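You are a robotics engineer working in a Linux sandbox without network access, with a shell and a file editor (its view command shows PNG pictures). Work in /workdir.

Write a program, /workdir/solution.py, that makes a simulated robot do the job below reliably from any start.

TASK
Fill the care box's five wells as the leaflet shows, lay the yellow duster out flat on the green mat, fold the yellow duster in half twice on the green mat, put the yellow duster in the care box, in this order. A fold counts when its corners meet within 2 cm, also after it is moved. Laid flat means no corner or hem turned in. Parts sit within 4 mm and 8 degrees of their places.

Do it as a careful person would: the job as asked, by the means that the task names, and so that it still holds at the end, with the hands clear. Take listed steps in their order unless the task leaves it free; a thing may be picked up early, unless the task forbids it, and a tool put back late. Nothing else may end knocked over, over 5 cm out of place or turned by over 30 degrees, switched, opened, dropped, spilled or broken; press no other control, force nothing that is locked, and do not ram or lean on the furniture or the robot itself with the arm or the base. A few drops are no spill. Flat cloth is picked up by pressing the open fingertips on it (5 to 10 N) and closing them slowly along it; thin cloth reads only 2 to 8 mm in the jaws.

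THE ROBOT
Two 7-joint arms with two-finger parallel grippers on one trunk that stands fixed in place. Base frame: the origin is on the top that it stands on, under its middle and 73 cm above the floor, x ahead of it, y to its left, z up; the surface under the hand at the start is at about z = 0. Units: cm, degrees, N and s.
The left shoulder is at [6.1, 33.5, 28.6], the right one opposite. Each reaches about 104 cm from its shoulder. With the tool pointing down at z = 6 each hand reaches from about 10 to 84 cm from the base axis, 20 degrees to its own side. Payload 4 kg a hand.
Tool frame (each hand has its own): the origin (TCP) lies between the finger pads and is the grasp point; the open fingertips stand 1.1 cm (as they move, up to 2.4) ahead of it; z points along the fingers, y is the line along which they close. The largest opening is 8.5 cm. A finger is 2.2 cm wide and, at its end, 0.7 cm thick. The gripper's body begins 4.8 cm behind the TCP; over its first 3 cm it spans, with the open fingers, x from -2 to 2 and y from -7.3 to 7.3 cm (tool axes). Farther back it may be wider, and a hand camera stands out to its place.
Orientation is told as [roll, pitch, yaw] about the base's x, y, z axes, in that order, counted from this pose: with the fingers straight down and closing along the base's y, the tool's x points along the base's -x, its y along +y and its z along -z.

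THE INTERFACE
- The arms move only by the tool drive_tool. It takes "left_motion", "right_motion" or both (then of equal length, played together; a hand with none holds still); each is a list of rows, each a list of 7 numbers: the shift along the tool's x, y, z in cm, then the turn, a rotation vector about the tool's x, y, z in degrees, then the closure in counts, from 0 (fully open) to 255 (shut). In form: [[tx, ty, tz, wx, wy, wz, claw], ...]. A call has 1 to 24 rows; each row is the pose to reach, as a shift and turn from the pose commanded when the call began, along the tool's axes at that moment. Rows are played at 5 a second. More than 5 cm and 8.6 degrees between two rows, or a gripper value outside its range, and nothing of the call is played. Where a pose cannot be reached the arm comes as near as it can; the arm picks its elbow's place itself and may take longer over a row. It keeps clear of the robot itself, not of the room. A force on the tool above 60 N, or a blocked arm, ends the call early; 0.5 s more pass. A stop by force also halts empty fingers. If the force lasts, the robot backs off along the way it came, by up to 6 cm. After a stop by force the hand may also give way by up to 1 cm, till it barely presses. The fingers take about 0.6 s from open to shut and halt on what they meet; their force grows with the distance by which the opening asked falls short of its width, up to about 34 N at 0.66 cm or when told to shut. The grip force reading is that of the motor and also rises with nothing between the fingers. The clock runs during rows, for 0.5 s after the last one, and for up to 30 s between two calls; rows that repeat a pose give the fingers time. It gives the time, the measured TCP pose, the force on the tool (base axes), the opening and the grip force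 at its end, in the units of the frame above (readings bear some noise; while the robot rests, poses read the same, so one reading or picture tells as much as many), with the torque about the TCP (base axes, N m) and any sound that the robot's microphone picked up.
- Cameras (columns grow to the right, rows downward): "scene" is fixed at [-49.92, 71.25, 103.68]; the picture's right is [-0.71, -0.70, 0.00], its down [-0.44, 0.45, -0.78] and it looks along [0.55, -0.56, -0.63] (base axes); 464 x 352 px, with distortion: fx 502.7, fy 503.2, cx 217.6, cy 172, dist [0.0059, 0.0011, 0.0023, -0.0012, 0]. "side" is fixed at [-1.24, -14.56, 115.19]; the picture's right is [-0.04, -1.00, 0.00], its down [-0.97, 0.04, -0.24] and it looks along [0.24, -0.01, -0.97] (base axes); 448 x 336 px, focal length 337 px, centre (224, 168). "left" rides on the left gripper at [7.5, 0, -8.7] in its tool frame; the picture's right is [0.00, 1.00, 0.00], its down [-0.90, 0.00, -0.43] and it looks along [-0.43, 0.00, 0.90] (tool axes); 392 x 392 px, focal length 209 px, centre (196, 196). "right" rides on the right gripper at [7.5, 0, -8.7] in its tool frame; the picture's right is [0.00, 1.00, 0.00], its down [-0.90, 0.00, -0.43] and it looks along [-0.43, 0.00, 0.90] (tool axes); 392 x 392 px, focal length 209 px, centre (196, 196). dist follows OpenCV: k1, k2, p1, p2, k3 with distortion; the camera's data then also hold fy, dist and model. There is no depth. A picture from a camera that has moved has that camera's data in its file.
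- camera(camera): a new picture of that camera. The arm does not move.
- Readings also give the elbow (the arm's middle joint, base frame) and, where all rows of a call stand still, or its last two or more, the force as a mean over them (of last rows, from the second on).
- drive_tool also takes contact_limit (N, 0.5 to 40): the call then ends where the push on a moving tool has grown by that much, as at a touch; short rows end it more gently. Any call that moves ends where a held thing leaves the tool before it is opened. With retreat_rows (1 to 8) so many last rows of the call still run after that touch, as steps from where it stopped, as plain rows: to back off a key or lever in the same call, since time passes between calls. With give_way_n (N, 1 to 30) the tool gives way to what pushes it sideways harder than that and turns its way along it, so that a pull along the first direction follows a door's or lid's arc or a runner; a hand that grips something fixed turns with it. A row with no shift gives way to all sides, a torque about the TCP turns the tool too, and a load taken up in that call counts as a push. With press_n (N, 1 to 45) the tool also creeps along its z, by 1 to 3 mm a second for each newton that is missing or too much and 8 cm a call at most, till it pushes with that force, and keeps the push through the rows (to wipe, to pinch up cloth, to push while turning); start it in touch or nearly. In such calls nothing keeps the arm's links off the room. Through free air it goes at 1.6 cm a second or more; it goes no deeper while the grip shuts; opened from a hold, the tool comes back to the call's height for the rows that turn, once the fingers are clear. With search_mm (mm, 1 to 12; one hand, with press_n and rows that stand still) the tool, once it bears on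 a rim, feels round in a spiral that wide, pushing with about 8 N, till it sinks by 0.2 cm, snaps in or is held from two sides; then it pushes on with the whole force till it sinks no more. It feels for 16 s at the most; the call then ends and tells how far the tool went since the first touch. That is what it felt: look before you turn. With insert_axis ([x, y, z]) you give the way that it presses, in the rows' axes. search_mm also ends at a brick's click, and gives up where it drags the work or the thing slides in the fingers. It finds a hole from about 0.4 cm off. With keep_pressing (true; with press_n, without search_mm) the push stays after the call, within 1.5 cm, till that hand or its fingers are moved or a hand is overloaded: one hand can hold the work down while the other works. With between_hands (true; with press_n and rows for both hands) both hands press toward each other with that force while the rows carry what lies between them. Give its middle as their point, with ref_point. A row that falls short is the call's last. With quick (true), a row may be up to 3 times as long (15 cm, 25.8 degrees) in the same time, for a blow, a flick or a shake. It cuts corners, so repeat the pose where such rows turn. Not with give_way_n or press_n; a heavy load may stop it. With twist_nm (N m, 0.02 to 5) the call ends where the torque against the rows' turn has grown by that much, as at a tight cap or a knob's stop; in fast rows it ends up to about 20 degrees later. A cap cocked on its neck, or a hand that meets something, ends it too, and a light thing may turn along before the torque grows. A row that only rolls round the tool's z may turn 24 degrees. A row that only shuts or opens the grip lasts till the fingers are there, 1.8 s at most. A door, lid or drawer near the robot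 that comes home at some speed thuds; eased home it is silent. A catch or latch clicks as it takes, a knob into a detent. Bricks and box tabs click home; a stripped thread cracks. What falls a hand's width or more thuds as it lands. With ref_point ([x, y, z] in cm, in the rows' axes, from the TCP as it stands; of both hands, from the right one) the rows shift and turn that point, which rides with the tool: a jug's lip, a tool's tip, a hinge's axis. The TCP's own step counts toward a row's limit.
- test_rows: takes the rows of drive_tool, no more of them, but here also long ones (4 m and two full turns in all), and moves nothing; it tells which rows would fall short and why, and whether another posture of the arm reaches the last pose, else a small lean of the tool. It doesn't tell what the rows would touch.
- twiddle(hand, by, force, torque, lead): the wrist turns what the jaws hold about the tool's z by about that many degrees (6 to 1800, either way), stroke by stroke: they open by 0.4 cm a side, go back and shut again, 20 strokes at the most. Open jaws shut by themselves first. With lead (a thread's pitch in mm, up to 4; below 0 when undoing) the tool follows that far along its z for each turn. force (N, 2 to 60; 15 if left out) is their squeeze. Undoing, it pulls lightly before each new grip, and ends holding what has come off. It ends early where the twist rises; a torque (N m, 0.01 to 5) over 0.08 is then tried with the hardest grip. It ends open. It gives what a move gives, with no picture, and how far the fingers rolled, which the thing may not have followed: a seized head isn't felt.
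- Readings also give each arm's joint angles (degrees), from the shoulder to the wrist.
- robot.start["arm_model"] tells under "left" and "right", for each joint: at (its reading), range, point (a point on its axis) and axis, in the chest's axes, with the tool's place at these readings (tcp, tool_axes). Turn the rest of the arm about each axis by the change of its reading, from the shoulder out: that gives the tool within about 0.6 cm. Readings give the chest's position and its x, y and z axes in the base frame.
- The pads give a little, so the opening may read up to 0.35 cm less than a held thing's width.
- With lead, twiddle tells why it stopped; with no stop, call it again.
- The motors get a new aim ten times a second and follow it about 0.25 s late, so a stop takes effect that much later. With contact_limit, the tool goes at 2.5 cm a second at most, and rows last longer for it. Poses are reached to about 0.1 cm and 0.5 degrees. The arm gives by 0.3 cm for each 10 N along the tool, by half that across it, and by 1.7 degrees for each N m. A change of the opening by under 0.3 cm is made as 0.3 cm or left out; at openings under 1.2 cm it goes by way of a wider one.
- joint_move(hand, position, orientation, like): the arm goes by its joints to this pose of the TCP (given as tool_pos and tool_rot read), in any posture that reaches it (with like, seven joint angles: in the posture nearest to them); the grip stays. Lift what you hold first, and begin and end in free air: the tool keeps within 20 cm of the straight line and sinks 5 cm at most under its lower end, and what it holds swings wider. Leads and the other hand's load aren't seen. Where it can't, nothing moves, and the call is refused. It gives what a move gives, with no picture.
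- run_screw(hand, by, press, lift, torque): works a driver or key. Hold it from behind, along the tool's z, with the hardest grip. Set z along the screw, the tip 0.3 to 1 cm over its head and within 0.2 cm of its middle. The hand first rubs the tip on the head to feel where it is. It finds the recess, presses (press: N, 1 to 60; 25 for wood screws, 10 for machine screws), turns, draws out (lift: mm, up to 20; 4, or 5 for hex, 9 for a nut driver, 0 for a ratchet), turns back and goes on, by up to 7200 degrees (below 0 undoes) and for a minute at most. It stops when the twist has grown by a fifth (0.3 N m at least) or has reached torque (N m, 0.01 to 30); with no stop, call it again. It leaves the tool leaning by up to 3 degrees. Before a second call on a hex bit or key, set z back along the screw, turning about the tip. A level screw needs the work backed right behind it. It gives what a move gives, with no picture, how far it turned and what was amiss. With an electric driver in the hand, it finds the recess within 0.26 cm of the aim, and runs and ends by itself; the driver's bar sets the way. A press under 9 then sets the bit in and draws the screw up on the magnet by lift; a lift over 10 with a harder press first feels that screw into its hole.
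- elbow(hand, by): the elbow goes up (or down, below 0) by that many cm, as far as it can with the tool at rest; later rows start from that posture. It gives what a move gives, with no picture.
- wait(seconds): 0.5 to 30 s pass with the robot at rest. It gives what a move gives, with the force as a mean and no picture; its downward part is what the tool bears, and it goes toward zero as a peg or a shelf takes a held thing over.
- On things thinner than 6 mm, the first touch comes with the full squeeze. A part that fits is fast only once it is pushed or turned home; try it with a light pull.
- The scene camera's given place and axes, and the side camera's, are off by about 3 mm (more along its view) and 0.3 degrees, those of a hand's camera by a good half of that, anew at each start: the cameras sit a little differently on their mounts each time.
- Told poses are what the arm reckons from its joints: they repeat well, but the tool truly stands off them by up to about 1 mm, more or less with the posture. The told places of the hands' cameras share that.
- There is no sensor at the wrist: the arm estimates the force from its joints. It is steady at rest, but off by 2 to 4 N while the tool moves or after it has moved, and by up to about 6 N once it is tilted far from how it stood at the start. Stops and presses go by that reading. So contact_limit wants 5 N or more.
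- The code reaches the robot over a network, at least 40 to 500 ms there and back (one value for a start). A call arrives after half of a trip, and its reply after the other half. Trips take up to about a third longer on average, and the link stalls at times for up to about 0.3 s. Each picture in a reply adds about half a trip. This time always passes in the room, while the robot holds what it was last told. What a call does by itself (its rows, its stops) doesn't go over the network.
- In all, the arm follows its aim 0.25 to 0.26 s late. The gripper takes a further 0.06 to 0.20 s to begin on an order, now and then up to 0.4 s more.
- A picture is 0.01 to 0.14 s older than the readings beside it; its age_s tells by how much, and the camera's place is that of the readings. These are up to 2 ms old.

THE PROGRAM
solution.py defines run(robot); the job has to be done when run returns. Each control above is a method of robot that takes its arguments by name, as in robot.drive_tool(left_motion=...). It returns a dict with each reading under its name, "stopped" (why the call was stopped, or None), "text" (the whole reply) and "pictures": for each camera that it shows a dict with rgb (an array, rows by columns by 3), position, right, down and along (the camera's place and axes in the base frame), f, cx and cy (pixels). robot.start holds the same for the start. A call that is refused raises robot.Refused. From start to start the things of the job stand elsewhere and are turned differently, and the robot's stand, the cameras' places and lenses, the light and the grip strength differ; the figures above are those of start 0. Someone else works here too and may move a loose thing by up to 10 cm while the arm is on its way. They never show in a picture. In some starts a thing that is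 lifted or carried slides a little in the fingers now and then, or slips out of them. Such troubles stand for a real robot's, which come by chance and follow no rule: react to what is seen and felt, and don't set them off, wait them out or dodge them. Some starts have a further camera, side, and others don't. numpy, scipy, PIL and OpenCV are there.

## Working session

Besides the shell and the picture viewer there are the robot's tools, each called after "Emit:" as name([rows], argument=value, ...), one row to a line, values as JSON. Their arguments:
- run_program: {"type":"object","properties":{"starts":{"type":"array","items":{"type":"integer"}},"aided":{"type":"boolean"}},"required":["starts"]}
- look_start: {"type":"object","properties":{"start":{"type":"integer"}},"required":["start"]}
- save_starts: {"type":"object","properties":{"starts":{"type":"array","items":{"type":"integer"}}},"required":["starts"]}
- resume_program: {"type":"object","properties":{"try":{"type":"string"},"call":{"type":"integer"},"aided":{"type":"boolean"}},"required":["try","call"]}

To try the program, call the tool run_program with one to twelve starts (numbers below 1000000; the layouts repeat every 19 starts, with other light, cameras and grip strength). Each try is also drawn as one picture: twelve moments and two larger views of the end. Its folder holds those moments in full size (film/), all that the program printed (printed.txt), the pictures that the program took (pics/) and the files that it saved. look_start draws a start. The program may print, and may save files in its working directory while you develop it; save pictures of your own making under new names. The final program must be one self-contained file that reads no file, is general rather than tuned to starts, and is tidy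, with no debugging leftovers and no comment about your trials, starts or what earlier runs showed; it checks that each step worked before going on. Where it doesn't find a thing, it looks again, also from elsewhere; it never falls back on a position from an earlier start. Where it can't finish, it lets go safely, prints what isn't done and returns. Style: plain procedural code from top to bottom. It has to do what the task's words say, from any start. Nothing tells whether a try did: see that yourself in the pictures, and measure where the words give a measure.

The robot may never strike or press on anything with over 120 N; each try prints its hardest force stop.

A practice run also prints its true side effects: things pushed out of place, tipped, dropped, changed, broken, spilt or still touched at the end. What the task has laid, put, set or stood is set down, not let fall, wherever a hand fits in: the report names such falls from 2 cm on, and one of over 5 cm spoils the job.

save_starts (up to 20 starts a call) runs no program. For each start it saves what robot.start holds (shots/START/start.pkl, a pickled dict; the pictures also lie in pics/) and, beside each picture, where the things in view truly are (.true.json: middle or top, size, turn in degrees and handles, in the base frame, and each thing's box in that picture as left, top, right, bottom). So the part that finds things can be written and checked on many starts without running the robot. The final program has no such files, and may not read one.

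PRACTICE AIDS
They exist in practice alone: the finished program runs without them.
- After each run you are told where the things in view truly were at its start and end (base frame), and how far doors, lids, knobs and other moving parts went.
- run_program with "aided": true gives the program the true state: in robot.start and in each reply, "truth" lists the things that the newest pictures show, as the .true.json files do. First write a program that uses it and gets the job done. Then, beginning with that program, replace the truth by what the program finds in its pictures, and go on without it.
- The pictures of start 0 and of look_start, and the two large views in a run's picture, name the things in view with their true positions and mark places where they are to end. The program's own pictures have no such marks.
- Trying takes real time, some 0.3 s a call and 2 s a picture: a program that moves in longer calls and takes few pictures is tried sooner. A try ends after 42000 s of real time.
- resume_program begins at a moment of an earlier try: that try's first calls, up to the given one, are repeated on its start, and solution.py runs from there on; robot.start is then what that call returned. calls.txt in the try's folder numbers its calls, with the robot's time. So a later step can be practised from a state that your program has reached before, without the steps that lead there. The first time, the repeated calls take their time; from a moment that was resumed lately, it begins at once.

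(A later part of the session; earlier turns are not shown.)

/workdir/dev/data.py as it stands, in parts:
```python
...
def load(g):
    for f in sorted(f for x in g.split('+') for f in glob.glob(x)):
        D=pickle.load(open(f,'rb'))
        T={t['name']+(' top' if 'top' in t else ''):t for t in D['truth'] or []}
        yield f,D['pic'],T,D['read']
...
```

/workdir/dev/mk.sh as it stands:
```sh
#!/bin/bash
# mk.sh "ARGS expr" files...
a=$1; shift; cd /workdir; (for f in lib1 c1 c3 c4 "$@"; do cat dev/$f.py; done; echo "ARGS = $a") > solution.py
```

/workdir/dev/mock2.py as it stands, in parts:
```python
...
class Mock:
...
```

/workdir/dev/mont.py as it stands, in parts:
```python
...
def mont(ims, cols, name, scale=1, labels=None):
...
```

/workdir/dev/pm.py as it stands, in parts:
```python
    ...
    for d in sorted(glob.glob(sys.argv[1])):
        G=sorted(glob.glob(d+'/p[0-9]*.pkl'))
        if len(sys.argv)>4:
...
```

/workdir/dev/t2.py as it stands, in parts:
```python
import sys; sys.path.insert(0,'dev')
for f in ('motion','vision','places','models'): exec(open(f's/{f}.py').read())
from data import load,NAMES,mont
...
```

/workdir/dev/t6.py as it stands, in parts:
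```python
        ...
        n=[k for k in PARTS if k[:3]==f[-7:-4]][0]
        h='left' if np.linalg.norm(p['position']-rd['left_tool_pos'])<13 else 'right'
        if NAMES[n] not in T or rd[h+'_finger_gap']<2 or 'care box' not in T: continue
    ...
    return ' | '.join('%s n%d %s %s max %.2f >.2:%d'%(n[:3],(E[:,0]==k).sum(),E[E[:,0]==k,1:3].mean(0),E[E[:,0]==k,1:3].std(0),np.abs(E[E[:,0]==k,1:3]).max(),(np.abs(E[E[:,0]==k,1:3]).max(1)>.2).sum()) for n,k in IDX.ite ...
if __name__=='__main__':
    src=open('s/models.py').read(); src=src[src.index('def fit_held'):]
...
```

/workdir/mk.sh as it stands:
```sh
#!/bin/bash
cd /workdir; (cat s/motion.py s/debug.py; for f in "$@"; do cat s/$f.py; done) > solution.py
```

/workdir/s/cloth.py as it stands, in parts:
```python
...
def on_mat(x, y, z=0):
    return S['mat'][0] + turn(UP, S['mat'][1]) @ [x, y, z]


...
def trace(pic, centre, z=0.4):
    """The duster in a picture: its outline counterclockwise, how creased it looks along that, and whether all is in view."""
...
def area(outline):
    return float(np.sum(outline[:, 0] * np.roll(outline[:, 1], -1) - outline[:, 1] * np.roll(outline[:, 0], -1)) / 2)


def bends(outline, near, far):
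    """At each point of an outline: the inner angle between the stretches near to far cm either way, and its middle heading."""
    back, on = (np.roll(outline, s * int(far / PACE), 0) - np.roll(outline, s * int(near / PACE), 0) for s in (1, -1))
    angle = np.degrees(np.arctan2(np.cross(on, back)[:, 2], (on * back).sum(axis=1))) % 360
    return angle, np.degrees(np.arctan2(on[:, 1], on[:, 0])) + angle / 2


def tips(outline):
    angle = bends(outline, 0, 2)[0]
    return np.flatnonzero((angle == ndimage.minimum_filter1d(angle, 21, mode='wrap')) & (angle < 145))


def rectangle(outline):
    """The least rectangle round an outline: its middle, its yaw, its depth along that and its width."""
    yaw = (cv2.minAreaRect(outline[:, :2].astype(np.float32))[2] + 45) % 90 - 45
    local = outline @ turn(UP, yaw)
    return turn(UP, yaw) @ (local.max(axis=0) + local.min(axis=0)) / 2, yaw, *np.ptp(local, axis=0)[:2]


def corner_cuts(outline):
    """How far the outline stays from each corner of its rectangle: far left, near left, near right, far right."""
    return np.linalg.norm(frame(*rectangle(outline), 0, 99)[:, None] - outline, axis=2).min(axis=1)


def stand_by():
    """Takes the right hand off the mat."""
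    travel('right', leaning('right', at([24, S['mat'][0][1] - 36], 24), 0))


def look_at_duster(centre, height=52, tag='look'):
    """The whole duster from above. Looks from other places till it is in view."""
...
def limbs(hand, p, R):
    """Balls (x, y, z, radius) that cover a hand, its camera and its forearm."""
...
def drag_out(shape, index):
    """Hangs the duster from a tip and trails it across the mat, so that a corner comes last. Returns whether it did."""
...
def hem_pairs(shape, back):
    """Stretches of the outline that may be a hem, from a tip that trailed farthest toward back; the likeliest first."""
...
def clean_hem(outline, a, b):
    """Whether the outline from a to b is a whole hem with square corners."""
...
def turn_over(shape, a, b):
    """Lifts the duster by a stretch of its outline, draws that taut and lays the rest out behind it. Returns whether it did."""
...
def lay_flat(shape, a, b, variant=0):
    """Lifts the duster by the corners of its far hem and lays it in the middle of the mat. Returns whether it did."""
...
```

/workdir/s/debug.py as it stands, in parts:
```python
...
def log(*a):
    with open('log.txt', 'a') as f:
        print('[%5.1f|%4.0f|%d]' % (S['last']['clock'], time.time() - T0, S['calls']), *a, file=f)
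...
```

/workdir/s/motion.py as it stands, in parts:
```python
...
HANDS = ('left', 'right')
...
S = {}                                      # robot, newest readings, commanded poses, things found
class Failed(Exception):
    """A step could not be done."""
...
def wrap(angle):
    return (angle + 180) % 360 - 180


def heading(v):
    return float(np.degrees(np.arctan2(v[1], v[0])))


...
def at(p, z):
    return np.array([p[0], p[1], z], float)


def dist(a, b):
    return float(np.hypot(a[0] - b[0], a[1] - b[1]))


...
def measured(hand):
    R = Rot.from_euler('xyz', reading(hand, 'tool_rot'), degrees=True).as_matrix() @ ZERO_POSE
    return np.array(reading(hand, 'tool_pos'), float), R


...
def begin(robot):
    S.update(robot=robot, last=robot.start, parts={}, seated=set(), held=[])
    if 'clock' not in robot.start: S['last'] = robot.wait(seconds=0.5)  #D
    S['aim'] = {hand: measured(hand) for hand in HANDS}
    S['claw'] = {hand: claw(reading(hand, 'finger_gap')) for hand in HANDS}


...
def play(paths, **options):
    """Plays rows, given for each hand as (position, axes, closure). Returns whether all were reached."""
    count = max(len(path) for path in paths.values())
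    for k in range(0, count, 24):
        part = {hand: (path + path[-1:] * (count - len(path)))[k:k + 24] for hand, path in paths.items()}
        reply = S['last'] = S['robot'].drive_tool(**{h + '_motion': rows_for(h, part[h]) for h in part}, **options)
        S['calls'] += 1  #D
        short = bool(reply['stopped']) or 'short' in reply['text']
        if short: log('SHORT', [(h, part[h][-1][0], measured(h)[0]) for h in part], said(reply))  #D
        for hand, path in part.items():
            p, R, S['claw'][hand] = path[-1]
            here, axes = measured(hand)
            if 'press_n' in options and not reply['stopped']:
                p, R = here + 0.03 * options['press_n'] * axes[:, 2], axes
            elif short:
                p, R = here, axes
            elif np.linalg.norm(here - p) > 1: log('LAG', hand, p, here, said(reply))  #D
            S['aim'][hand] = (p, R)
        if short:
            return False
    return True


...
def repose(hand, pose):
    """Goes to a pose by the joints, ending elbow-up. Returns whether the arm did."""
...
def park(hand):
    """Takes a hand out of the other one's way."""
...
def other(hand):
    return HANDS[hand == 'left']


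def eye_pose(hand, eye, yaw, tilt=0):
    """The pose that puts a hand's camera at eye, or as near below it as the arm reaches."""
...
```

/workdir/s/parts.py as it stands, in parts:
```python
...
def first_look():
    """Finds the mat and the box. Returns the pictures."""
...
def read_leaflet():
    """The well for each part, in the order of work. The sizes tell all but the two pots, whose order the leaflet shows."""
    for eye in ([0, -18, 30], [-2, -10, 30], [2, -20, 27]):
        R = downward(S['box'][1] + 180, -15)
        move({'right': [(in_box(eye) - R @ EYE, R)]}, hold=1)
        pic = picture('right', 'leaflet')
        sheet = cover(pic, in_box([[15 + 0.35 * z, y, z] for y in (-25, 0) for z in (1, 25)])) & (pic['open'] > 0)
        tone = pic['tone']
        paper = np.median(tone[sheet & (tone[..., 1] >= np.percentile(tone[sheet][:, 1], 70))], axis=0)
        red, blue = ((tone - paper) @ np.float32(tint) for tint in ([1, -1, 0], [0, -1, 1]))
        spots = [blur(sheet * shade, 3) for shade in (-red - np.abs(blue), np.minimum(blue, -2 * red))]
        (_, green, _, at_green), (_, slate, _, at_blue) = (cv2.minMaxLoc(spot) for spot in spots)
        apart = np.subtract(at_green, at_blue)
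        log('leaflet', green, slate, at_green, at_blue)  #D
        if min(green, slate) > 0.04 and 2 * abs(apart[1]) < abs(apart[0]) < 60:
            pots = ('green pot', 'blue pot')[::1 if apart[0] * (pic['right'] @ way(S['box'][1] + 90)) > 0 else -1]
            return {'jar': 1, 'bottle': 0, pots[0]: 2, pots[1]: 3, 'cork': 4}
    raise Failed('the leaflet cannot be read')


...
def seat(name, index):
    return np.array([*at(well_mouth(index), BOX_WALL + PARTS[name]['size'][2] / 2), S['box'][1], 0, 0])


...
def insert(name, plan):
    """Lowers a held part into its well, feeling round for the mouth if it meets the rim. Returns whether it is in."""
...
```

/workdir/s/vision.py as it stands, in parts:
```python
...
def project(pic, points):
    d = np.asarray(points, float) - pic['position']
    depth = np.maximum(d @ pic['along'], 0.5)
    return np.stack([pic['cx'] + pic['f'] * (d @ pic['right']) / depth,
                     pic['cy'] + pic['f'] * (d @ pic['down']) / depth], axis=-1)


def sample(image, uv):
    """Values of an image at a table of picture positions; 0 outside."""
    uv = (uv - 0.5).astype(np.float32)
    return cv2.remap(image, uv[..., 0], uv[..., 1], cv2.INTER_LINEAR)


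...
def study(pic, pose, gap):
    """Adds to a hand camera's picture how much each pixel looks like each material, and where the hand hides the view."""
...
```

```bash
cd /workdir && ls runs | sed 's/_start.*//' | sort | uniq -c | tr '\n' ' '; ls runs/012_start3/*.pkl; cat dev/mont.py; cat dev/c3.py dev/c5.py
```

```text
      1 002       1 003       3 004       6 005      12 006       1 007       1 008       1 009       1 010       1 011      12 012       1 013       1 014       1 015       1 016       1 017       1 018       1 019      12 020      12 021      12 022 runs/012_start3/p01_heap.pkl
runs/012_start3/p02_op0.pkl
runs/012_start3/p03_op1.pkl
runs/012_start3/p04_op2.pkl
runs/012_start3/p05_op3.pkl
runs/012_start3/p06_op4.pkl
runs/012_start3/p07_op5.pkl
runs/012_start3/p08_fold1.pkl
runs/012_start3/p09_hang.pkl
runs/012_start3/p10_fold2.pkl
runs/012_start3/p11_ridge.pkl
runs/012_start3/p12_end.pkl
import cv2, numpy as np
def mont(ims, cols, name, scale=1, labels=None):
    ims=[cv2.resize(i,None,fx=scale,fy=scale,interpolation=cv2.INTER_CUBIC if scale>1 else cv2.INTER_AREA) if scale!=1 else i.copy() for i in ims]
    h=max(i.shape[0] for i in ims); w=max(i.shape[1] for i in ims)
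    rows=(len(ims)+cols-1)//cols
    out=np.zeros((rows*h,cols*w,3),np.uint8)
    for k,i in enumerate(ims):
        if i.ndim==2: i=np.dstack([i]*3)
        i=np.ascontiguousarray(i)
        if labels: cv2.putText(i,str(labels[k]),(3,14),0,0.5,(255,0,255),1)
        out[k//cols*h:k//cols*h+i.shape[0],k%cols*w:k%cols*w+i.shape[1]]=i
    cv2.imwrite(name,out[:,:,::-1])
def spread_of():
    C = np.array(thing('yellow duster')['own_corners'])
    D = sorted(round(float(np.linalg.norm(C[i] - C[j])), 1) for i in range(4) for j in range(i))
    log('SPREAD', D)
def close_in(hands, gap, force, shift=None):
    """shut the jaws along the cloth while pressing, ease the press, lift a little; returns the hands that hold"""
    for k in range(3):
        fs = [0] * (3 if k == 0 else 0) + list(np.linspace(0, 1, 7)[1:]) + [1.2]
        r = play({h: [(S['cmd'][h][0] + (0 if shift is None else shift * min(f, 1) * gap / 2), S['cmd'][h][1], claw(gap * (1 - f)) if f < 1 else 255) for f in fs] for h in hands}, press_n=force)
        if not r['stopped']: break
        gap = max(r[h + '_finger_gap'] for h in hands)
    shows(hands, 'pinch')
    play({h: [(meas(h)[0] + UP * 0.2, S['cmd'][h][1], 255)] * 2 for h in hands}); shows(hands, 'eased')
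    stay(hands, [255] * 3, [0.5, 1.3, 2.2]); shows(hands, 'lifted')
    return [h for h in hands if S['last'][h + '_finger_gap'] > 0.1]
def grasp(spots, gap=4.2, force=7):
    held = []
    for k in range(3):
        poses = {h: grip_pose(h, p + k * 0.9 * way(inward), closing + (0, 0, 45)[k], spin, strict) for h, (p, closing, inward, spin, strict) in spots.items() if h not in held}
        hover(poses, gap + 0.5 * k)
        held += close_in(list(poses), gap + 0.5 * k, force)
        if len(held) == len(spots): return True
        log('MISSED', k, held)
    if held: release(held)
    return False
def lay_keys(end, d, length, run, last=((2.5, 2.5), (0, 1.2))):
    return [at(end - d * s, z) for s, z in ((run, length + 2.8), (run - 6.5, length + 0.3), (run - 13, length - 2.6), *last)]
def iron(hands, out, gap=4.6):
    ways = {}
    for h in hands:
        p, R, t = level(h, at(tip_now(h) - 2.0 * out, 0.6), yaw_now(h))
        ways[h] = [(p, R)]
    move(ways, step=1.2); du('down')
    gaps = [0, 0] + list(np.linspace(0, gap, 6)[1:]) + [gap] * 3
    fw = [0, 0] + list(np.linspace(0, gap / 2, 6)[1:]) + [gap / 2 + s for s in (1, 2, 3)]
    play({h: [(S['cmd'][h][0] + out * f, S['cmd'][h][1], claw(g) if g else 255) for g, f in zip(gaps, fw)] for h in hands}, press_n=5)
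    shows(hands, 'ironed'); du()
    stay(hands, [claw(gap)] * 3, [1, 3, 7])
def spread(a, b, centre, mat, clean):
    if abs(wrap(90 - head(a['p'] - b['p']))) > 90: a, b = b, a
    spin = wrap(90 - head(a['p'] - b['p']))
    e = unit(a['p'] - b['p']); n = np.cross(e, UP); ahead = n @ (a['p'] - centre) > 0
    out = n if ahead else -n
    final = clean and ahead
    if clean:
        spots = {h: (at(t['p'] - 2.5 * out - s * 1.6 * e, 0.3), head(out), head(-out - s * e), spin, 3 if final else 0.3) for h, t, s in (('left', a, 1), ('right', b, -1))}
    else:
        spots = {h: (at(t['p'] + 2.7 * way(t['inward']), 0.3), t['inward'] + 90, t['inward'], spin, 1) for h, t in (('left', a), ('right', b))}
    if not grasp(spots, force=7 if clean else 5): return None
    m0 = note(HANDS); w = np.linalg.norm(tip_now('left') - tip_now('right'))
    more = max(0.3, 24 - w)
    y = mat[1] - 1 + max(0, w - 28) / 2
    if final:
        keys = lay_keys(np.array([mat[0] + 12, y, 0]), way(0), 26.8, min(35, mat[0] - 3), ((2, 5.2), (0, 3.6)))
    elif clean:
        keys = lay_keys(np.array([26, y, 0]), way(180), 26.8, mat[0] + 1)
    else:
        keys = [np.array([x, y, z]) for x, z in ((mat[0] + 27, 33), (mat[0] + 12, 24), (27, 2.5), (25, 1.2))]
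    top = keys[0]
    log('spread w %.1f spin %.0f clean %d final %d' % (w, spin, clean, final))
    swing([(at(m0, 8), 0, 0), (at(.7 * m0 + .3 * top, 25), .3 * spin, 0), (at(.3 * m0 + .7 * top, top[2] + 2), .7 * spin, more / 2), (top, spin, more)], hold=2); du('curtain'); shows(HANDS)
    swing([(k, spin, more) for k in keys[1:]], step=3.5, flat_end=final); du('laid'); shows(HANDS)
    ends = [tip_now(h) for h in HANDS]
    if final and min(S['last'][h + '_finger_gap'] for h in HANDS) > 0.1:
        iron(HANDS, way(0))
    else:
        release(HANDS)
    return dict(ends=[at(p, 0) for p in ends], back=way(180 if final else 0), sure=[bool(t.get('sure')) for t in (a, b)])
def drag(t, mat):
    end = np.array([mat[0] + 3, mat[1] - 17, 0]); d = way(-90)
    spin = wrap(90 - t['inward'])
    if not grasp({'left': (at(t['p'] + 2.5 * way(t['inward']), 0.3), t['inward'] + 90, t['inward'], spin, 1)}): return None
    m0 = note(['left']); top = at(end - 48 * d, 45)
    az = head(top - SH['left']); y0 = S['hold']['left'][1]
    spin = az + np.clip(wrap(y0 + spin - az), -100, 60) - y0
    swing([(at(m0, 8), 0, 0), (at((m0 + top) / 2, 42), spin / 2, 0), (top, spin, 0)], hold=2); du('hang'); show('left')
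    swing([(at(end - s * d, z), spin, 0) for s, z in ((28, 30), (3, 3), (0, 1.2))], step=4); du('laid')
    release(['left'])
    return dict(ends=[end], back=-d, sure=[False])
def hems(c, T):
    """pairs of tips joined by a straight run of the outline as long as a side"""
    out = []; n = len(c)
    for a in T:
        for b in T:
            k = (b['i'] - a['i']) % n; w = np.linalg.norm(b['p'] - a['p'])
            if not (25 < w < 33.5 and k * 0.25 < w + 4): continue
            e = (b['p'] - a['p'])[:2] / w
            run = c[(a['i'] + np.arange(k)) % n]
            bow = np.abs(cross(e, run - a['p'][:2])).max()
            sides = [c[(a['i'] - 32) % n] - c[(a['i'] - 4) % n], c[(b['i'] + 32) % n] - c[(b['i'] + 4) % n]]
            off = [abs(wrap(head(s) - head(e) - 90)) for s in sides]
            if bow < 2.2:
                out.append(dict(a=a, b=b, w=w, bow=bow, off=off, cost=sum(min(o, 40) for o in off) + 6 * abs(w - SIDE) + 8 * bow))
    return sorted(out, key=lambda h: h['cost'])
def flatness(c):
    m, a, lx, ly = square(c)
    cut = max(np.linalg.norm(c - (m + s * lx / 2 * way(a) + t * ly / 2 * way(a + 90))[:2], axis=1).min() for s in (1, -1) for t in (1, -1))
    log('flatness', m, 'a %.1f size %.1f %.1f cut %.1f area %.0f' % (a, lx, ly, cut, area(c)))
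    return min(lx, ly) > 30 and cut < 2 and area(c) > 940
def flatten(mat, heap):
    c, T = look(mat, 'heap', heap, 46)
    last = None; tries = 0
    for n in range(8):
        if last is None:
            last = drag(max(T, key=lambda t: t['p'][0]), mat); tries = 0
        else:
            tries += 1
            mid = np.mean(last['ends'], 0); centre = at(c.mean(0), 0)
            deep = max(T, key=lambda t: (t['p'] - mid) @ last['back']); deep['sure'] = True
            H = [h for h in hems(c, T) if deep is h['a'] or deep is h['b']]
            log('deep', deep['p'], [(h['a']['p'][:2].round().tolist(), h['b']['p'][:2].round().tolist(), round(h['w'], 1), round(h['bow'], 1), np.round(h['off']).tolist(), int(h['cost'])) for h in H])
            if H and len(last['ends']) == 2:
                h = H[0]
                last = spread(h['a'], h['b'], centre, mat, max(h['off']) < 20 and h['w'] > 29.3)
            else:
                end = last['ends'][int(np.argmax(last['sure']))]
                last = spread(deep, min([t for t in T if t is not deep], key=lambda t: np.linalg.norm(t['p'] - end)), centre, mat, False)
        centre = mat if last is None else np.mean(last['ends'], 0) + last['back'] * (19 if len(last['ends']) == 1 else 14)
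        c, T = look(mat, 'op%d' % n, centre)
        if flatness(c): return c
def fold_one(c, mat):
    m, a, lx, ly = square(c)
    spots = {h: (at(m + s * (ly / 2 - 2.0) * way(a + 90), .3), a, a - s * 90, -a, 5) for h, s in (('left', 1), ('right', -1))}
    if not grasp(spots, 4.6): return
    m0 = note(HANDS); du('ridge')
    keys = lay_keys(mat + [11, -3, 0], way(0), 14.2, 27)
    swing([(at(m0, 13), 0, 0), (keys[0], -a, .2)], hold=1); du('hang')
    swing([(k, -a, .2) for k in keys[1:]], step=3); du('laid'); shows(HANDS)
    release(HANDS, 5)
def side_by_side(h, tip, a, swing_out):
    tilt = {'left': -12, 'right': 20}[h]
    R = turn(way(a), swing_out) @ turn(way(a - 90), tilt) @ downward(a)
    return tip - TIP * R[:, 2] + UP * 1.1 * abs(np.sin(np.radians(tilt))), R
def fold_two(c, mat, gap, force):
    m, a, lx, ly = square(c); log('square', m, a, lx, ly)
    offs = {'left': lx / 2 - 2.3, 'right': 2.0 - lx / 2}
    ways = {}
    for h in HANDS:
        p, R = side_by_side(h, at(m + offs[h] * way(a), .75), a, 0)
        ways[h] = [(*w, claw(gap)) for w in glide(h, [p + UP * 10 - 14 * at(R[:, 2], 0) - ([0, 12, 0] if h == 'right' else 0 * UP)], [a])[:-1]] + [(p + UP * 6 - 4 * at(R[:, 2], 0), R), (p, R)]
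    move(ways); shows(HANDS, 'hover')
    held = close_in(HANDS, gap, force); du('ridge')
    keys = lay_keys(mat + [4.6, -16, 0], way(-90), 14.2, 27)
    def pair(keys):
        out = lambda k: float(np.clip(1.8 * (k[1] - 12), 0, 40) * min(1, (k[2] - 1.2) / 7))
        return {h: [side_by_side(h, k + offs[h] * way(b), b, out(k) * (h == 'right')) for k, b in keys] for h in HANDS}
    move(pair([(at(m, 8), a), (at(.7 * m + .3 * keys[0], 14), a / 2), (keys[0], 0)]), hold=1); du('hang'); shows(HANDS); snap('left', 'hang')
    move(pair([(k, 0) for k in keys[1:4]] + [(keys[4] + UP * .2, 0)]), step=3); du('laid'); shows(HANDS)
    release(HANDS, 5)
def stow(c, mat):
    m, a, lx, ly = square(c); log('square', m, a, lx, ly)
    box = mat + [4.6, -37, 0]; gap = 4.6
    travel({'left': lean('left', at(mat + [0, 15, 0], 30), 0)})
    R = turn(way(a), 7) @ downward(a); tip = at(m - (ly / 2 - 1.6) * way(a + 90), .6)
    p = tip - TIP * R[:, 2] + UP * 0.6
    move({'right': [(*w, claw(gap)) for w in glide('right', [tip + UP * 12], [a])[:-1]] + [(p + UP * 8, R), (p, R)]})
    close_in(['right'], gap, 14, way(a + 90))
    m0 = note(['right']); snap('right', 'ridge')
    swing([(at(m0 + [0, -2, 0], 6), 0, 0), (at(box + [0, 10, 0], 8), -a, 0), (at(box, 7), -a, 0), (at(box + [0, -4, 0], 4), -a, 0), (at(box + [0, -5.5, 0], 2.4), -a, 0)], step=2.5); du('inbox')
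    release(['right'], 5)
    travel({'right': eye_pose('right', box, 35)}); snap('right', 'end'); du('end'); spread_of()
def pp(h, tip, a, tilt, swing_out=0):
    R = turn(way(a), swing_out) @ turn(way(a - 90), tilt) @ downward(a)
    return tip - TIP * R[:, 2] + UP * 1.1 * abs(np.sin(np.radians(tilt))), R
def shut(hands, gap, force, rows=6):
    fs = [0] * 3 + list(np.linspace(0, 1, rows + 1)[1:]) + [1.2]
    play({h: [(*S['cmd'][h], claw(gap * (1 - f)) if f < 1 else 255) for f in fs] for h in hands}, press_n=force)
    shows(hands, 'pinch')
    play({h: [(meas(h)[0] + UP * 0.2, S['cmd'][h][1], 255)] * 2 for h in hands})
def fold_two(mat, gap, force, tilts, tent=0, near=2.0, far=2.3):
    C = corners(); a = 0
    ym = (C[:, 1].max() + C[:, 1].min()) / 2; x0 = C[:, 0].mean()
    m = np.array([x0 + 7.8, ym, 0]); offs = {'left': 7.6 - far, 'right': near - 7.8}
    ways = {}
    for h in HANDS:
        p, R = pp(h, at(m + offs[h] * way(a), .85), a, tilts[h])
        g = 4.2 if tent and h == 'left' else gap
        if tent and h == 'right': p = p - 5 * R[:, 2]
        ways[h] = [(*w, claw(g)) for w in glide(h, [p + UP * 10 - 14 * at(R[:, 2], 0) - ([0, 12, 0] if h == 'right' else 0 * UP)], [a])[:-1]] + [(p + UP * 6 - 4 * at(R[:, 2], 0), R), (p, R)]
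    move(ways)
    if tent:
        shut(['left'], 4.2, force); du('far')
        stay(['left'], [255] * 3, [tent / 3, tent * 2 / 3, tent]); du('tent'); snap('right', 'tent')
        move({'right': [pp('right', at(m + offs['right'] * way(a), 1.2), a, tilts['right'])]}, step=2)
        stay(['right'], [claw(gap * f) for f in (.75, .5, .25)] + [255] * 3); du('near')
    else:
        shut(HANDS, gap, force); du('pinched')
    keys = lay_keys(mat + [4.6, -16, 0], way(-90), 14.2, 27)
    def pair(keys):
        out = lambda k: float(np.clip(1.8 * (k[1] - 12), 0, 40) * min(1, (k[2] - 1.2) / 7))
        return {h: [pp(h, k + offs[h] * way(b), b, tilts[h], out(k) * (h == 'right')) for k, b in keys] for h in HANDS}
    move(pair([(at(m, 8), a), (at(.7 * m + .3 * keys[0], 14), a / 2), (keys[0], 0)]), hold=1); du('hang'); shows(HANDS); snap('left', 'hang'); snap('scene')
    move(pair([(k, 0) for k in keys[1:4]] + [(keys[4] + UP * .2, 0)]), step=3); du('laid')
    play({h: [(S['cmd'][h][0] + UP * z, S['cmd'][h][1], claw(5)) for z in (0, 0, 0, 1, 3, 6, 10, 14)] for h in HANDS})
    snap('right', 'fold2'); du('fold2'); spread_of()
def run(robot):
    init(robot); du('start')
    fold_two(np.array([39.5, 23.5, 0]), *ARGS)
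```

```bash
cd /workdir && cat > dev/t7.py <<'EOF'
import sys,glob,pickle; sys.path.insert(0,'dev')
for f in ('motion','debug','vision','places','models','parts','cloth'): exec(open(f's/{f}.py').read())
from mont import mont
def prep(D):
    rd=D['read']; pic=D['pic']
    h='left' if np.linalg.norm(pic['position']-rd['left_tool_pos'])<13 else 'right'
    S['last']=rd
    return study(pic,measured(h),rd[h+'_finger_gap'])
def top(pic,m,half=27,sc=1.0):
    steps=np.arange(half,-half,-CELL/sc)
    P=np.stack(np.meshgrid(m[0]+steps,m[1]+steps,[.4],indexing='ij'),-1)[:,:,0]
    im=np.ascontiguousarray(sample(pic['rgb'],project(pic,P)))
    px=lambda p:(int((m[1]+half-p[1])/CELL*sc),int((m[0]+half-p[0])/CELL*sc))
    return im,px
def files(g,tags):
    for d in sorted([d for x in g.split('+') for d in glob.glob(x)],key=lambda d:int(d.split('start')[1])):
        for f in sorted(glob.glob(d+'/p[0-9]*.pkl')):
            if any(t in f.split('/')[-1] for t in tags.split(',')): yield f
if __name__=='__main__':
  ims=[];lab=[]; S['held']=[]
  for f in files(sys.argv[1],sys.argv[4]):
    D=pickle.load(open(f,'rb')); pic=prep(D); t=[t for t in D['truth'] or [] if 'duster' in t['name']]
    m=t[0]['centre'] if t else pic['position']*[1,1,0]
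    t0=time.time(); sh=trace(pic,m); dt=time.time()-t0
    im,px=top(pic,m,27,float(sys.argv[3]))
    if sh:
        o=sh['outline']
        for p,c in zip(o[::2],sh['creases'][::2]): cv2.circle(im,px(p),1,(int(min(255,c*2500)),0,int(max(0,255-c*2500))),-1)
        for k in tips(o): cv2.circle(im,px(o[k]),4,(255,255,255),1)
        if len(sys.argv)>5:
            for n,(c,a,b) in enumerate(hem_pairs(sh,float(sys.argv[5]))[:2]):
                cv2.line(im,px(o[a]),px(o[b]),(0,255,255) if clean_hem(o,a,b) else (0,0,0),2-n)
    if t:
        for c in t[0]['own_corners']: cv2.drawMarker(im,px(c),(255,0,255),0,7)
    ims.append(im); lab.append(f.split('start')[1].replace('/',' ')[:-4]+(' %d %d'%(area(o),sh['whole']) if sh else ''))
  mont(ims,int(sys.argv[2]),'v/a.png',1,labels=lab); print(dt)
EOF
python3 dev/t7.py 'runs/012_start*' 4 1.1 heap
```

```text
0.03586006164550781
```

View /workdir/v/a.png

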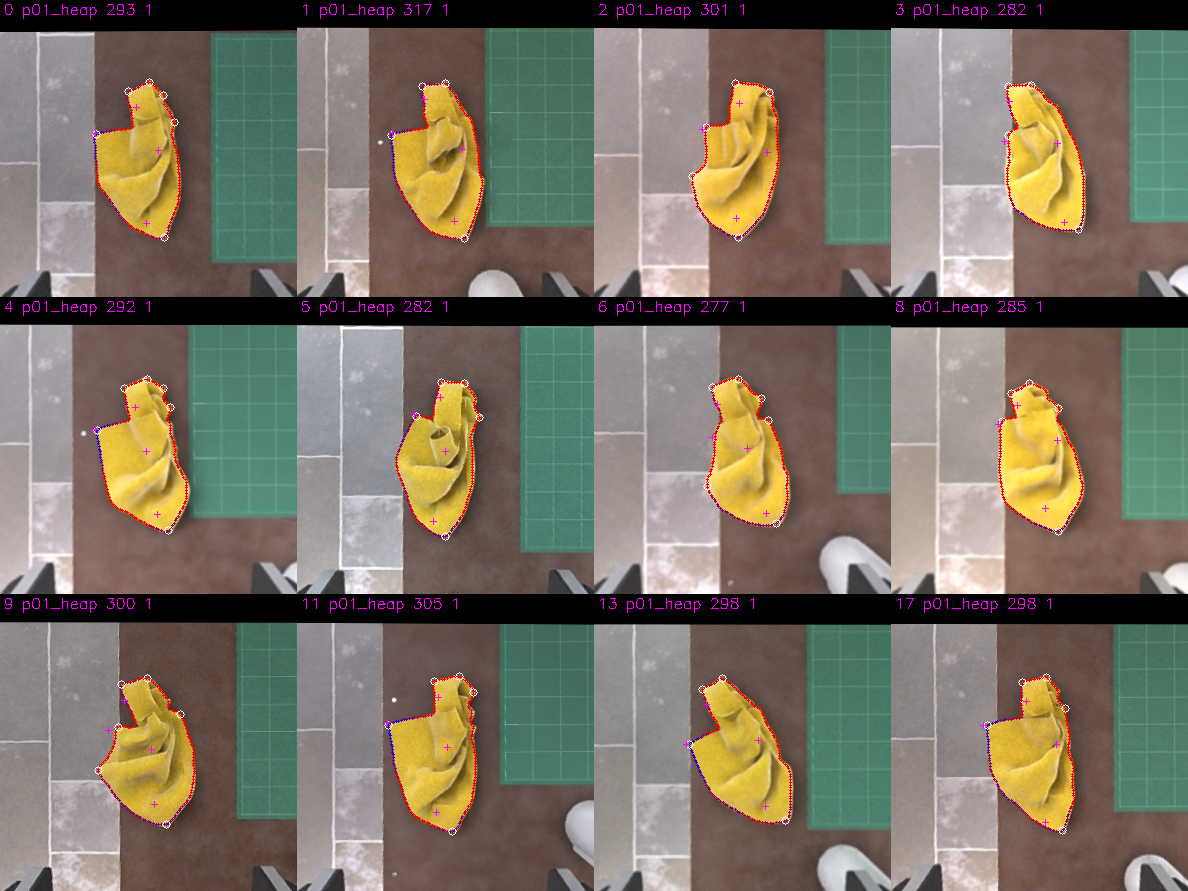

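```bash
cd /workdir && sed -i 's/c\*2500/c*1200/g' dev/t7.py && python3 dev/t7.py 'runs/012_start*' 4 1.1 op0 90
```

```text
0.030685901641845703
```

View /workdir/v/a.png

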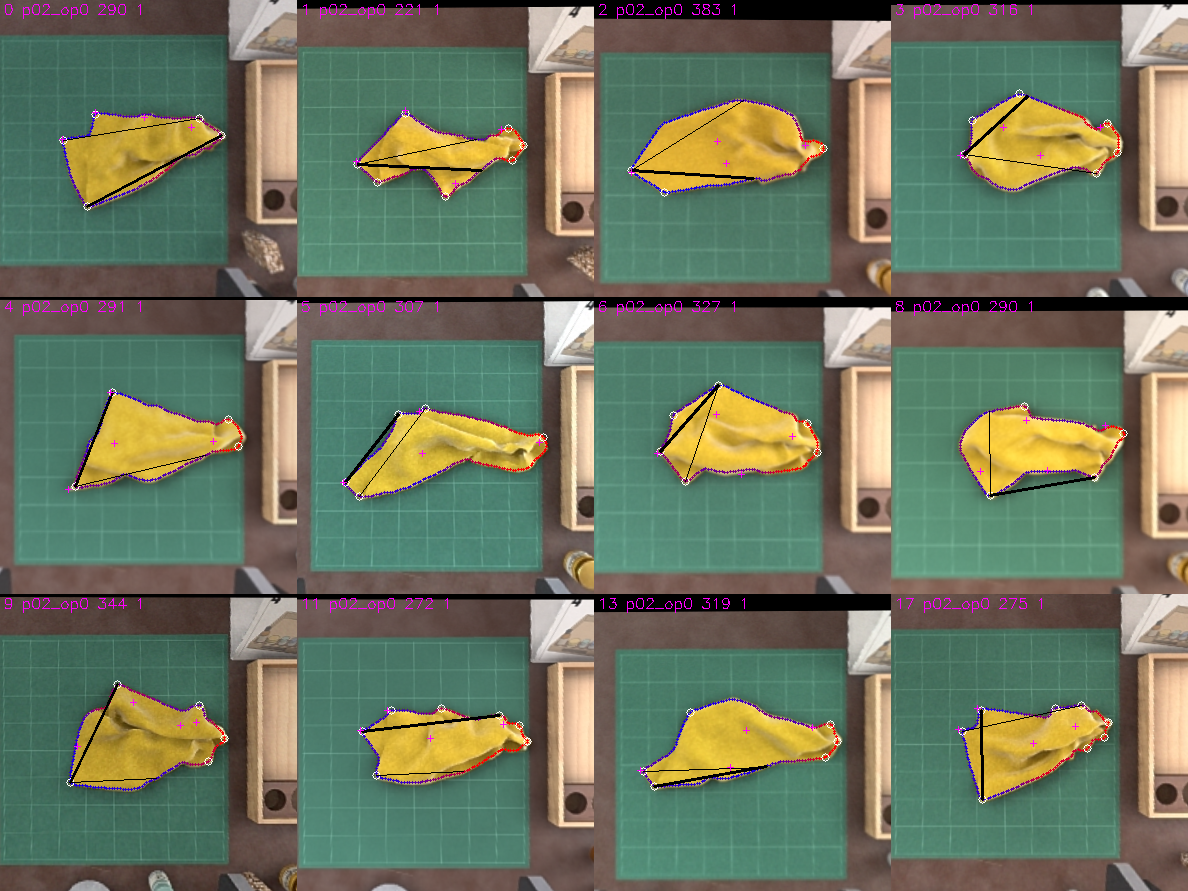

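```bash
cd /workdir && cat > /tmp/q.py <<'EOF'
exec(open('dev/t7.py').read().split("if __name__")[0])
for f in files('runs/012_start*','heap'):
    D=pickle.load(open(f,'rb')); pic=prep(D); t=[t for t in D['truth'] or [] if 'duster' in t['name']]
    sh=trace(pic,t[0]['centre']); o=sh['outline']; m=o.mean(0)
    print(f.split('start')[1][:2],[(o[k][:2].round().astype(int).tolist(),round(dist(o[k],m)),round(100*sh['creases'][k],1),round(bends(o,0,2)[0][k])) for k in tips(o)])
EOF
python3 /tmp/q.py
```

```text
0/ [([23, 38], 15, np.float64(5.8), 114), ([44, 36], 9, np.float64(11.6), 143), ([49, 38], 12, np.float64(10.7), 142), ([51, 41], 14, np.float64(9.5), 118), ([50, 45], 13, np.float64(7.1), 116), ([42, 51], 10, np.float64(2.8), 109)]
1/ [([16, 38], 15, np.float64(6.2), 123), ([44, 42], 14, np.float64(7.4), 122), ([44, 46], 14, np.float64(6.3), 101), ([35, 52], 10, np.float64(2.7), 106)]
2/ [([20, 61], 14, np.float64(5.0), 134), ([46, 55], 13, np.float64(20.8), 140), ([48, 61], 14, np.float64(8.5), 107), ([40, 66], 8, np.float64(8.8), 106), ([31, 69], 9, np.float64(11.4), 128)]
3/ [([18, 54], 14, np.float64(5.5), 124), ([44, 62], 14, np.float64(12.1), 144), ([43, 66], 15, np.float64(10.5), 99), ([35, 66], 8, np.float64(12.2), 135)]
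4/ [([16, 58], 14, np.float64(5.3), 122), ([39, 58], 10, np.float64(17.4), 124), ([42, 59], 13, np.float64(16.6), 122), ([44, 62], 14, np.float64(16.9), 136), ([42, 66], 13, np.float64(10.5), 112), ([35, 71], 10, np.float64(1.7), 109)]
5/ [([21, 68], 15, np.float64(4.3), 120), ([43, 62], 10, np.float64(19.8), 126), ([49, 64], 14, np.float64(20.3), 134), ([49, 68], 14, np.float64(10.1), 110), ([43, 73], 9, np.float64(7.5), 113)]
6/ [([13, 45], 14, np.float64(6.4), 142), ([32, 47], 7, np.float64(15.1), 130), ([36, 48], 10, np.float64(12.4), 113), ([40, 52], 14, np.float64(12.1), 142), ([38, 57], 14, np.float64(8.1), 111), ([20, 58], 9, np.float64(9.6), 145)]
8/ [([16, 56], 14, np.float64(4.9), 127), ([38, 56], 10, np.float64(10.7), 126), ([43, 61], 14, np.float64(15.3), 134), ([41, 64], 13, np.float64(13.7), 111), ([36, 66], 9, np.float64(13.0), 123)]
9/ [([13, 62], 14, np.float64(5.0), 134), ([33, 59], 9, np.float64(13.8), 137), ([39, 65], 13, np.float64(11.6), 137), ([38, 70], 13, np.float64(6.8), 98), ([30, 71], 7, np.float64(12.6), 109), ([22, 74], 10, np.float64(8.0), 116)]
11 [([5, 58], 15, np.float64(5.3), 121), ([30, 54], 12, np.float64(21.2), 120), ([33, 57], 14, np.float64(23.1), 137), ([32, 61], 13, np.float64(10.8), 104), ([24, 69], 10, np.float64(1.5), 105)]
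13 [([15, 43], 15, np.float64(6.2), 126), ([41, 55], 14, np.float64(9.4), 120), ([39, 58], 14, np.float64(8.7), 101), ([29, 61], 9, np.float64(2.0), 109)]
17 [([15, 48], 15, np.float64(5.4), 107), ([38, 48], 10, np.float64(15.7), 145), ([43, 51], 14, np.float64(13.8), 122), ([42, 56], 13, np.float64(8.1), 113), ([34, 62], 10, np.float64(2.4), 111)]
```

```bash
cd /workdir && cat > s/x3.py <<'EOF'


def is_flat(shape):
    outline = shape['outline']
    return min(rectangle(outline)[2:]) > 30.3 and corner_cuts(outline).max() < 1.2 and area(outline) > 945


def ends_of(shape):
    """Places on the outline that stand out and look thin; the best first."""
    outline = shape['outline']
    merit = np.linalg.norm(outline - outline.mean(axis=0), axis=1) - 80 * shape['creases']
    peaks = np.flatnonzero(merit == ndimage.maximum_filter1d(merit, 41, mode='wrap'))
    return peaks[np.argsort(-merit[peaks])]


def spread(variant):
    shape, back = look_at_duster(on_mat(-8, 33), 46, 'heap'), None
    for n in range(6):
        centre = on_mat(0, 0)
        if back is None:
            back = 90 if any(drag_out(shape, k) for k in ends_of(shape)[:2]) else None
            centre = on_mat(2, 6)
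        else:
            outline = shape['outline']
            pairs = hem_pairs(shape, back)
            log('pairs', [(round(c), outline[a][:2].round().tolist(), outline[b][:2].round().tolist(), clean_hem(outline, a, b)) for c, a, b in pairs])
            final = [(a, b) for c, a, b in pairs if clean_hem(outline, a, b) and abs(wrap(heading(outline[b] - outline[a]) - 90)) < 60]
            if final and lay_flat(shape, *final[0], variant):
                return look_at_duster(centre, tag='flat')
            back = 0 if any(turn_over(shape, a, b) for c, a, b in pairs[:2]) else None
        shape = look_at_duster(centre, tag='op%d' % n)
    raise Failed('not flat')


def run(robot):
    begin(robot)
    key = int(round(robot.start['right_tool_pos'][0] * 100))
    try:
        first_look()
        for hand, y in (('right', -25), ('left', 15)):
            pose = eye_pose(hand, np.array([31, y, 46]), 0)
            if not repose(hand, pose):
                park(other(hand))
                repose(hand, pose)
        S['shake'] = key % 3 == 0
        log('KEY', key % 4, S['shake'], S['mat'])
        shape = spread(key % 4)
        log('RESULT', is_flat(shape))
    except Failed as e:
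        log('FAILED', e); print('FAILED', e)
EOF
./mk.sh vision places models parts cloth x3; python3 - <<'EOF'
import pickle
for n in range(19):
    k=int(round(pickle.load(open(f'/workdir/shots/{n}/start.pkl','rb'))['right_tool_pos'][0]*100)); print(n,k%4,k%3==0,end=' | ')
EOF
cat > dev/mock3.py <<'EOF'
"""planner check: real pictures of run 012, kinematic robot"""
import sys,glob; sys.argv=[0]+sys.argv[1:]
exec(open('/workdir/dev/mock2.py').read().split("if __name__")[0])
def prep(D):
    rd=D['read']; pic=D['pic']; old=S['last']
    h='left' if np.linalg.norm(pic['position']-rd['left_tool_pos'])<13 else 'right'
    S['last']=rd; out=study(pic,measured(h),rd[h+'_finger_gap']); S['last']=old; return out
class M3(Mock):
    def reply(s,*a,**k):
        r=Mock.reply(s,*a,**k)
        for h in HANDS: r[h+'_finger_gap']=max(r[h+'_finger_gap'],.2)
        return r
    def drive_tool(s,**kw):
        if kw.pop('quick',0): return s.reply()
        r=Mock.drive_tool(s,**kw); a,b=(limbs(h,*s.pose[h]) for h in HANDS)
        room=(np.linalg.norm(a[:,None,:3]-b[:,:3],axis=2)-a[:,None,3]-b[:,3]).min()
        if room<1.5: print('ROOM',room,s.t)
        return r
def setup(n):
    r=M3(n,0); begin(r); S['mat']=(at(r.mat,0),0.); S['box']=(r.box,0.); S['parts']={k:seat(k,i) for k,i in {'jar':1,'bottle':0,'green pot':2,'blue pot':3,'cork':4}.items()}
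    for h,y in (('right',-25),('left',15)): repose(h,eye_pose(h,np.array([31,y,46]),0))
    stand_by(); return r
def shape_of(f):
    D=pickle.load(open(f,'rb')); t=[t for t in D['truth'] or [] if 'duster' in t['name']]
    return trace(prep(D),t[0]['centre'] if t else S['mat'][0])
if __name__=='__main__':
    os.makedirs('/tmp/m3',exist_ok=True); os.chdir('/tmp/m3'); os.system('rm -f log.txt')
    for d in sorted(glob.glob('/workdir/runs/'+sys.argv[1]),key=lambda d:int(d.split('start')[1])):
        n=int(d.split('start')[1])
        for f in sorted(glob.glob(d+'/p[0-9]*.pkl')):
            tag=f.split('_')[-1][:-4]
            if tag not in sys.argv[2].split(','): continue
            r=setup(n); sh=shape_of(f); t0=time.time(); t=r.t; log('====',n,tag)
            if tag=='heap': ok=drag_out(sh,ends_of(sh)[0])
            else:
                P=hem_pairs(sh,90 if tag=='op0' else 0); c,a,b=P[0]; o=sh['outline']
                ok=lay_flat(sh,a,b,n%4) if clean_hem(o,a,b) and abs(wrap(heading(o[b]-o[a])-90))<60 else turn_over(sh,a,b)
            print(n,tag,ok,'cpu %.1f sim %.0f'%(time.time()-t0,r.t-t))
EOF
python3 dev/mock3.py '012_start*' heap,op0,op1 2>&1 | tail -60; grep -E "DRAG|TURN|FLAT" /tmp/m3/log.txt | cut -c1-170
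```

```text
0 1 False | 1 3 False | 2 1 False | 3 2 True | 4 2 False | 5 2 True | 6 0 True | 7 1 True | 8 2 False | 9 0 False | 10 0 False | 11 0 False | 12 3 False | 13 3 False | 14 1 True | 15 2 False | 16 1 False | 17 0 False | 18 1 False | 0 heap True cpu 0.2 sim 20
0 op0 True cpu 0.6 sim 42
0 op1 True cpu 0.5 sim 42
1 heap True cpu 0.1 sim 20
1 op0 True cpu 0.6 sim 45
1 op1 True cpu 0.5 sim 44
2 heap True cpu 0.2 sim 21
2 op0 True cpu 0.6 sim 44
2 op1 True cpu 0.4 sim 43
3 heap True cpu 0.2 sim 20
3 op0 True cpu 0.6 sim 48
3 op1 True cpu 0.6 sim 45
4 heap True cpu 0.2 sim 21
4 op0 True cpu 0.8 sim 47
4 op1 True cpu 0.5 sim 43
5 heap True cpu 0.2 sim 21
5 op0 True cpu 0.4 sim 48
5 op1 True cpu 0.4 sim 43
6 heap True cpu 0.1 sim 20
6 op0 True cpu 0.5 sim 49
6 op1 True cpu 0.5 sim 41
8 heap True cpu 0.1 sim 20
8 op0 True cpu 0.5 sim 42
8 op1 True cpu 0.4 sim 45
9 heap True cpu 0.2 sim 21
9 op0 True cpu 0.4 sim 46
9 op1 True cpu 0.6 sim 45
11 heap True cpu 0.1 sim 21
11 op0 True cpu 0.6 sim 42
11 op1 True cpu 0.4 sim 45
13 heap True cpu 0.1 sim 20
13 op0 True cpu 0.5 sim 43
13 op1 True cpu 0.4 sim 42
17 heap True cpu 0.1 sim 20
17 op0 True cpu 0.9 sim 48
17 op1 True cpu 0.8 sim 48
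[ 18.5|   1|6] DRAG [25.36 39.45  0.3 ] cost 19 25
[ 18.5|   2|20] TURN [31.95 11.09  0.3 ] [41.65 -7.75  0.3 ] span 21.2 spin -27 cost 7 [(-8, 0), (72, 0)]
[ 18.5|   2|38] TURN [31.51 -0.37  0.3 ] [23.71 18.84  0.3 ] span 20.7 spin -22 cost 31 [(-36, -8), (-31, 0)]
[ 18.5|   3|56] DRAG [18.29 40.18  0.3 ] cost 27 28
[ 18.5|   4|70] TURN [38.75 21.14  0.3 ] [39.61  2.64  0.3 ] span 18.5 spin -3 cost 9 [(92, 0), (125, 0)]
[ 18.5|   5|88] TURN [35.6   7.94  0.3 ] [25.64 25.23  0.3 ] span 20.0 spin -30 cost 35 [(30, -16), (148, 0)]
[ 18.7|   5|106] DRAG [22.53 60.91  0.3 ] cost 2 9
[ 18.7|   6|120] TURN [39.7  36.39  0.3 ] [40.06 16.97  0.3 ] span 19.4 spin -1 cost 11 [(103, 0), (112, 0)]
[ 18.7|   7|138] TURN [39.91 20.62  0.3 ] [24.27 36.83  0.3 ] span 22.5 spin -44 cost 33 [(21, -16), (112, 0)]
[ 18.7|   7|156] DRAG [19.38 55.87  0.3 ] cost 11 34
[ 18.7|   8|170] TURN [47.93 19.27  0.3 ] [40.22 28.21  0.3 ] span 11.8 spin -41 cost 35 [(9, 0), (-62, -16)]
[ 18.7|   9|189] TURN [28.57 11.77  0.3 ] [38.59 23.11  0.3 ] span 15.1 spin 41 cost 20 [(13, 0), (-10, 0)]
[ 19.1|   9|208] DRAG [18.84 58.96  0.3 ] cost 2 20
[ 19.1|  11|222] TURN [47.81 35.2   0.3 ] [34.58 41.1   0.3 ] span 14.5 spin -66 cost 46 [(129, 0), (71, 24)]
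[ 19.1|  11|241] TURN [42.47 31.1   0.3 ] [27.7  45.61  0.3 ] span 20.7 spin -46 cost 36 [(91, -8), (49, 8)]
[ 19.1|  12|259] DRAG [23.58 68.35  0.3 ] cost 2 12
[ 19.1|  12|273] TURN [44.76 37.03  0.3 ] [34.59 45.62  0.3 ] span 13.3 spin -50 cost 40 [(94, 0), (66, 24)]
[ 19.1|  13|292] TURN [37.6  33.58  0.3 ] [25.13 49.84  0.3 ] span 20.5 spin -37 cost 33 [(88, -8), (41, 8)]
[ 18.5|  14|310] DRAG [15.38 47.41  0.3 ] cost 27 25
[ 18.5|  14|324] TURN [50.6  11.16  0.3 ] [41.35 19.49  0.3 ] span 12.5 spin -48 cost 28 [(127, -8), (5, 0)]
[ 18.5|  15|343] TURN [33.86  2.8   0.3 ] [36.95 23.52  0.3 ] span 20.9 spin 8 cost 7 [(43, 0), (-39, 0)]
[ 18.7|  16|361] DRAG [18.51 56.8   0.3 ] cost 10 18
[ 18.7|  17|375] TURN [35.47 25.94  0.3 ] [38.75  8.31  0.3 ] span 17.9 spin -11 cost 5 [(-12, 0), (17, 0)]
[ 18.7|  17|393] TURN [39.83 21.84  0.3 ] [26.14 36.16  0.3 ] span 19.8 spin -44 cost 34 [(49, -16), (166, 0)]
[ 18.9|  18|411] DRAG [15.14 62.72  0.3 ] cost 2 16
[ 18.9|  19|425] TURN [44.06 26.6   0.3 ] [30.13 33.9   0.3 ] span 15.7 spin -62 cost 49 [(81, -16), (21, 8)]
[ 18.9|  19|444] TURN [30.19 17.23  0.3 ] [37.97 28.37  0.3 ] span 13.6 spin 35 cost 27 [(38, -8), (-44, 0)]
[ 18.9|  20|463] DRAG [ 7.38 58.65  0.3 ] cost 10 20
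[ 18.9|  21|477] TURN [38.63 13.53  0.3 ] [37.88 34.75  0.3 ] span 21.2 spin -2 cost 5 [(78, 0), (81, 0)]
[ 18.9|  21|495] TURN [34.4  26.04  0.3 ] [24.65 40.09  0.3 ] span 17.1 spin -35 cost 36 [(86, -24), (96, 0)]
[ 18.5|  22|513] DRAG [16.91 45.    0.3 ] cost 27 39
[ 18.5|  23|527] TURN [32.6  30.72  0.3 ] [36.46 12.41  0.3 ] span 18.7 spin -12 cost 19 [(-32, -8), (-60, 0)]
[ 18.5|  23|545] TURN [35.62 12.37  0.3 ] [23.42 30.73  0.3 ] span 22.0 spin -34 cost 35 [(6, -24), (75, 0)]
[ 18.5|  24|563] DRAG [17.62 49.77  0.3 ] cost 19 24
[ 18.5|  25|577] TURN [43.38 21.07  0.3 ] [31.59 20.9   0.3 ] span 11.8 spin 89 cost 44 [(12, -16), (-56, 0)]
[ 18.5|  26|596] TURN [40.42 21.67  0.3 ] [26.3  27.38  0.3 ] span 15.2 spin 112 cost 36 [(18, 0), (41, 0)]
```

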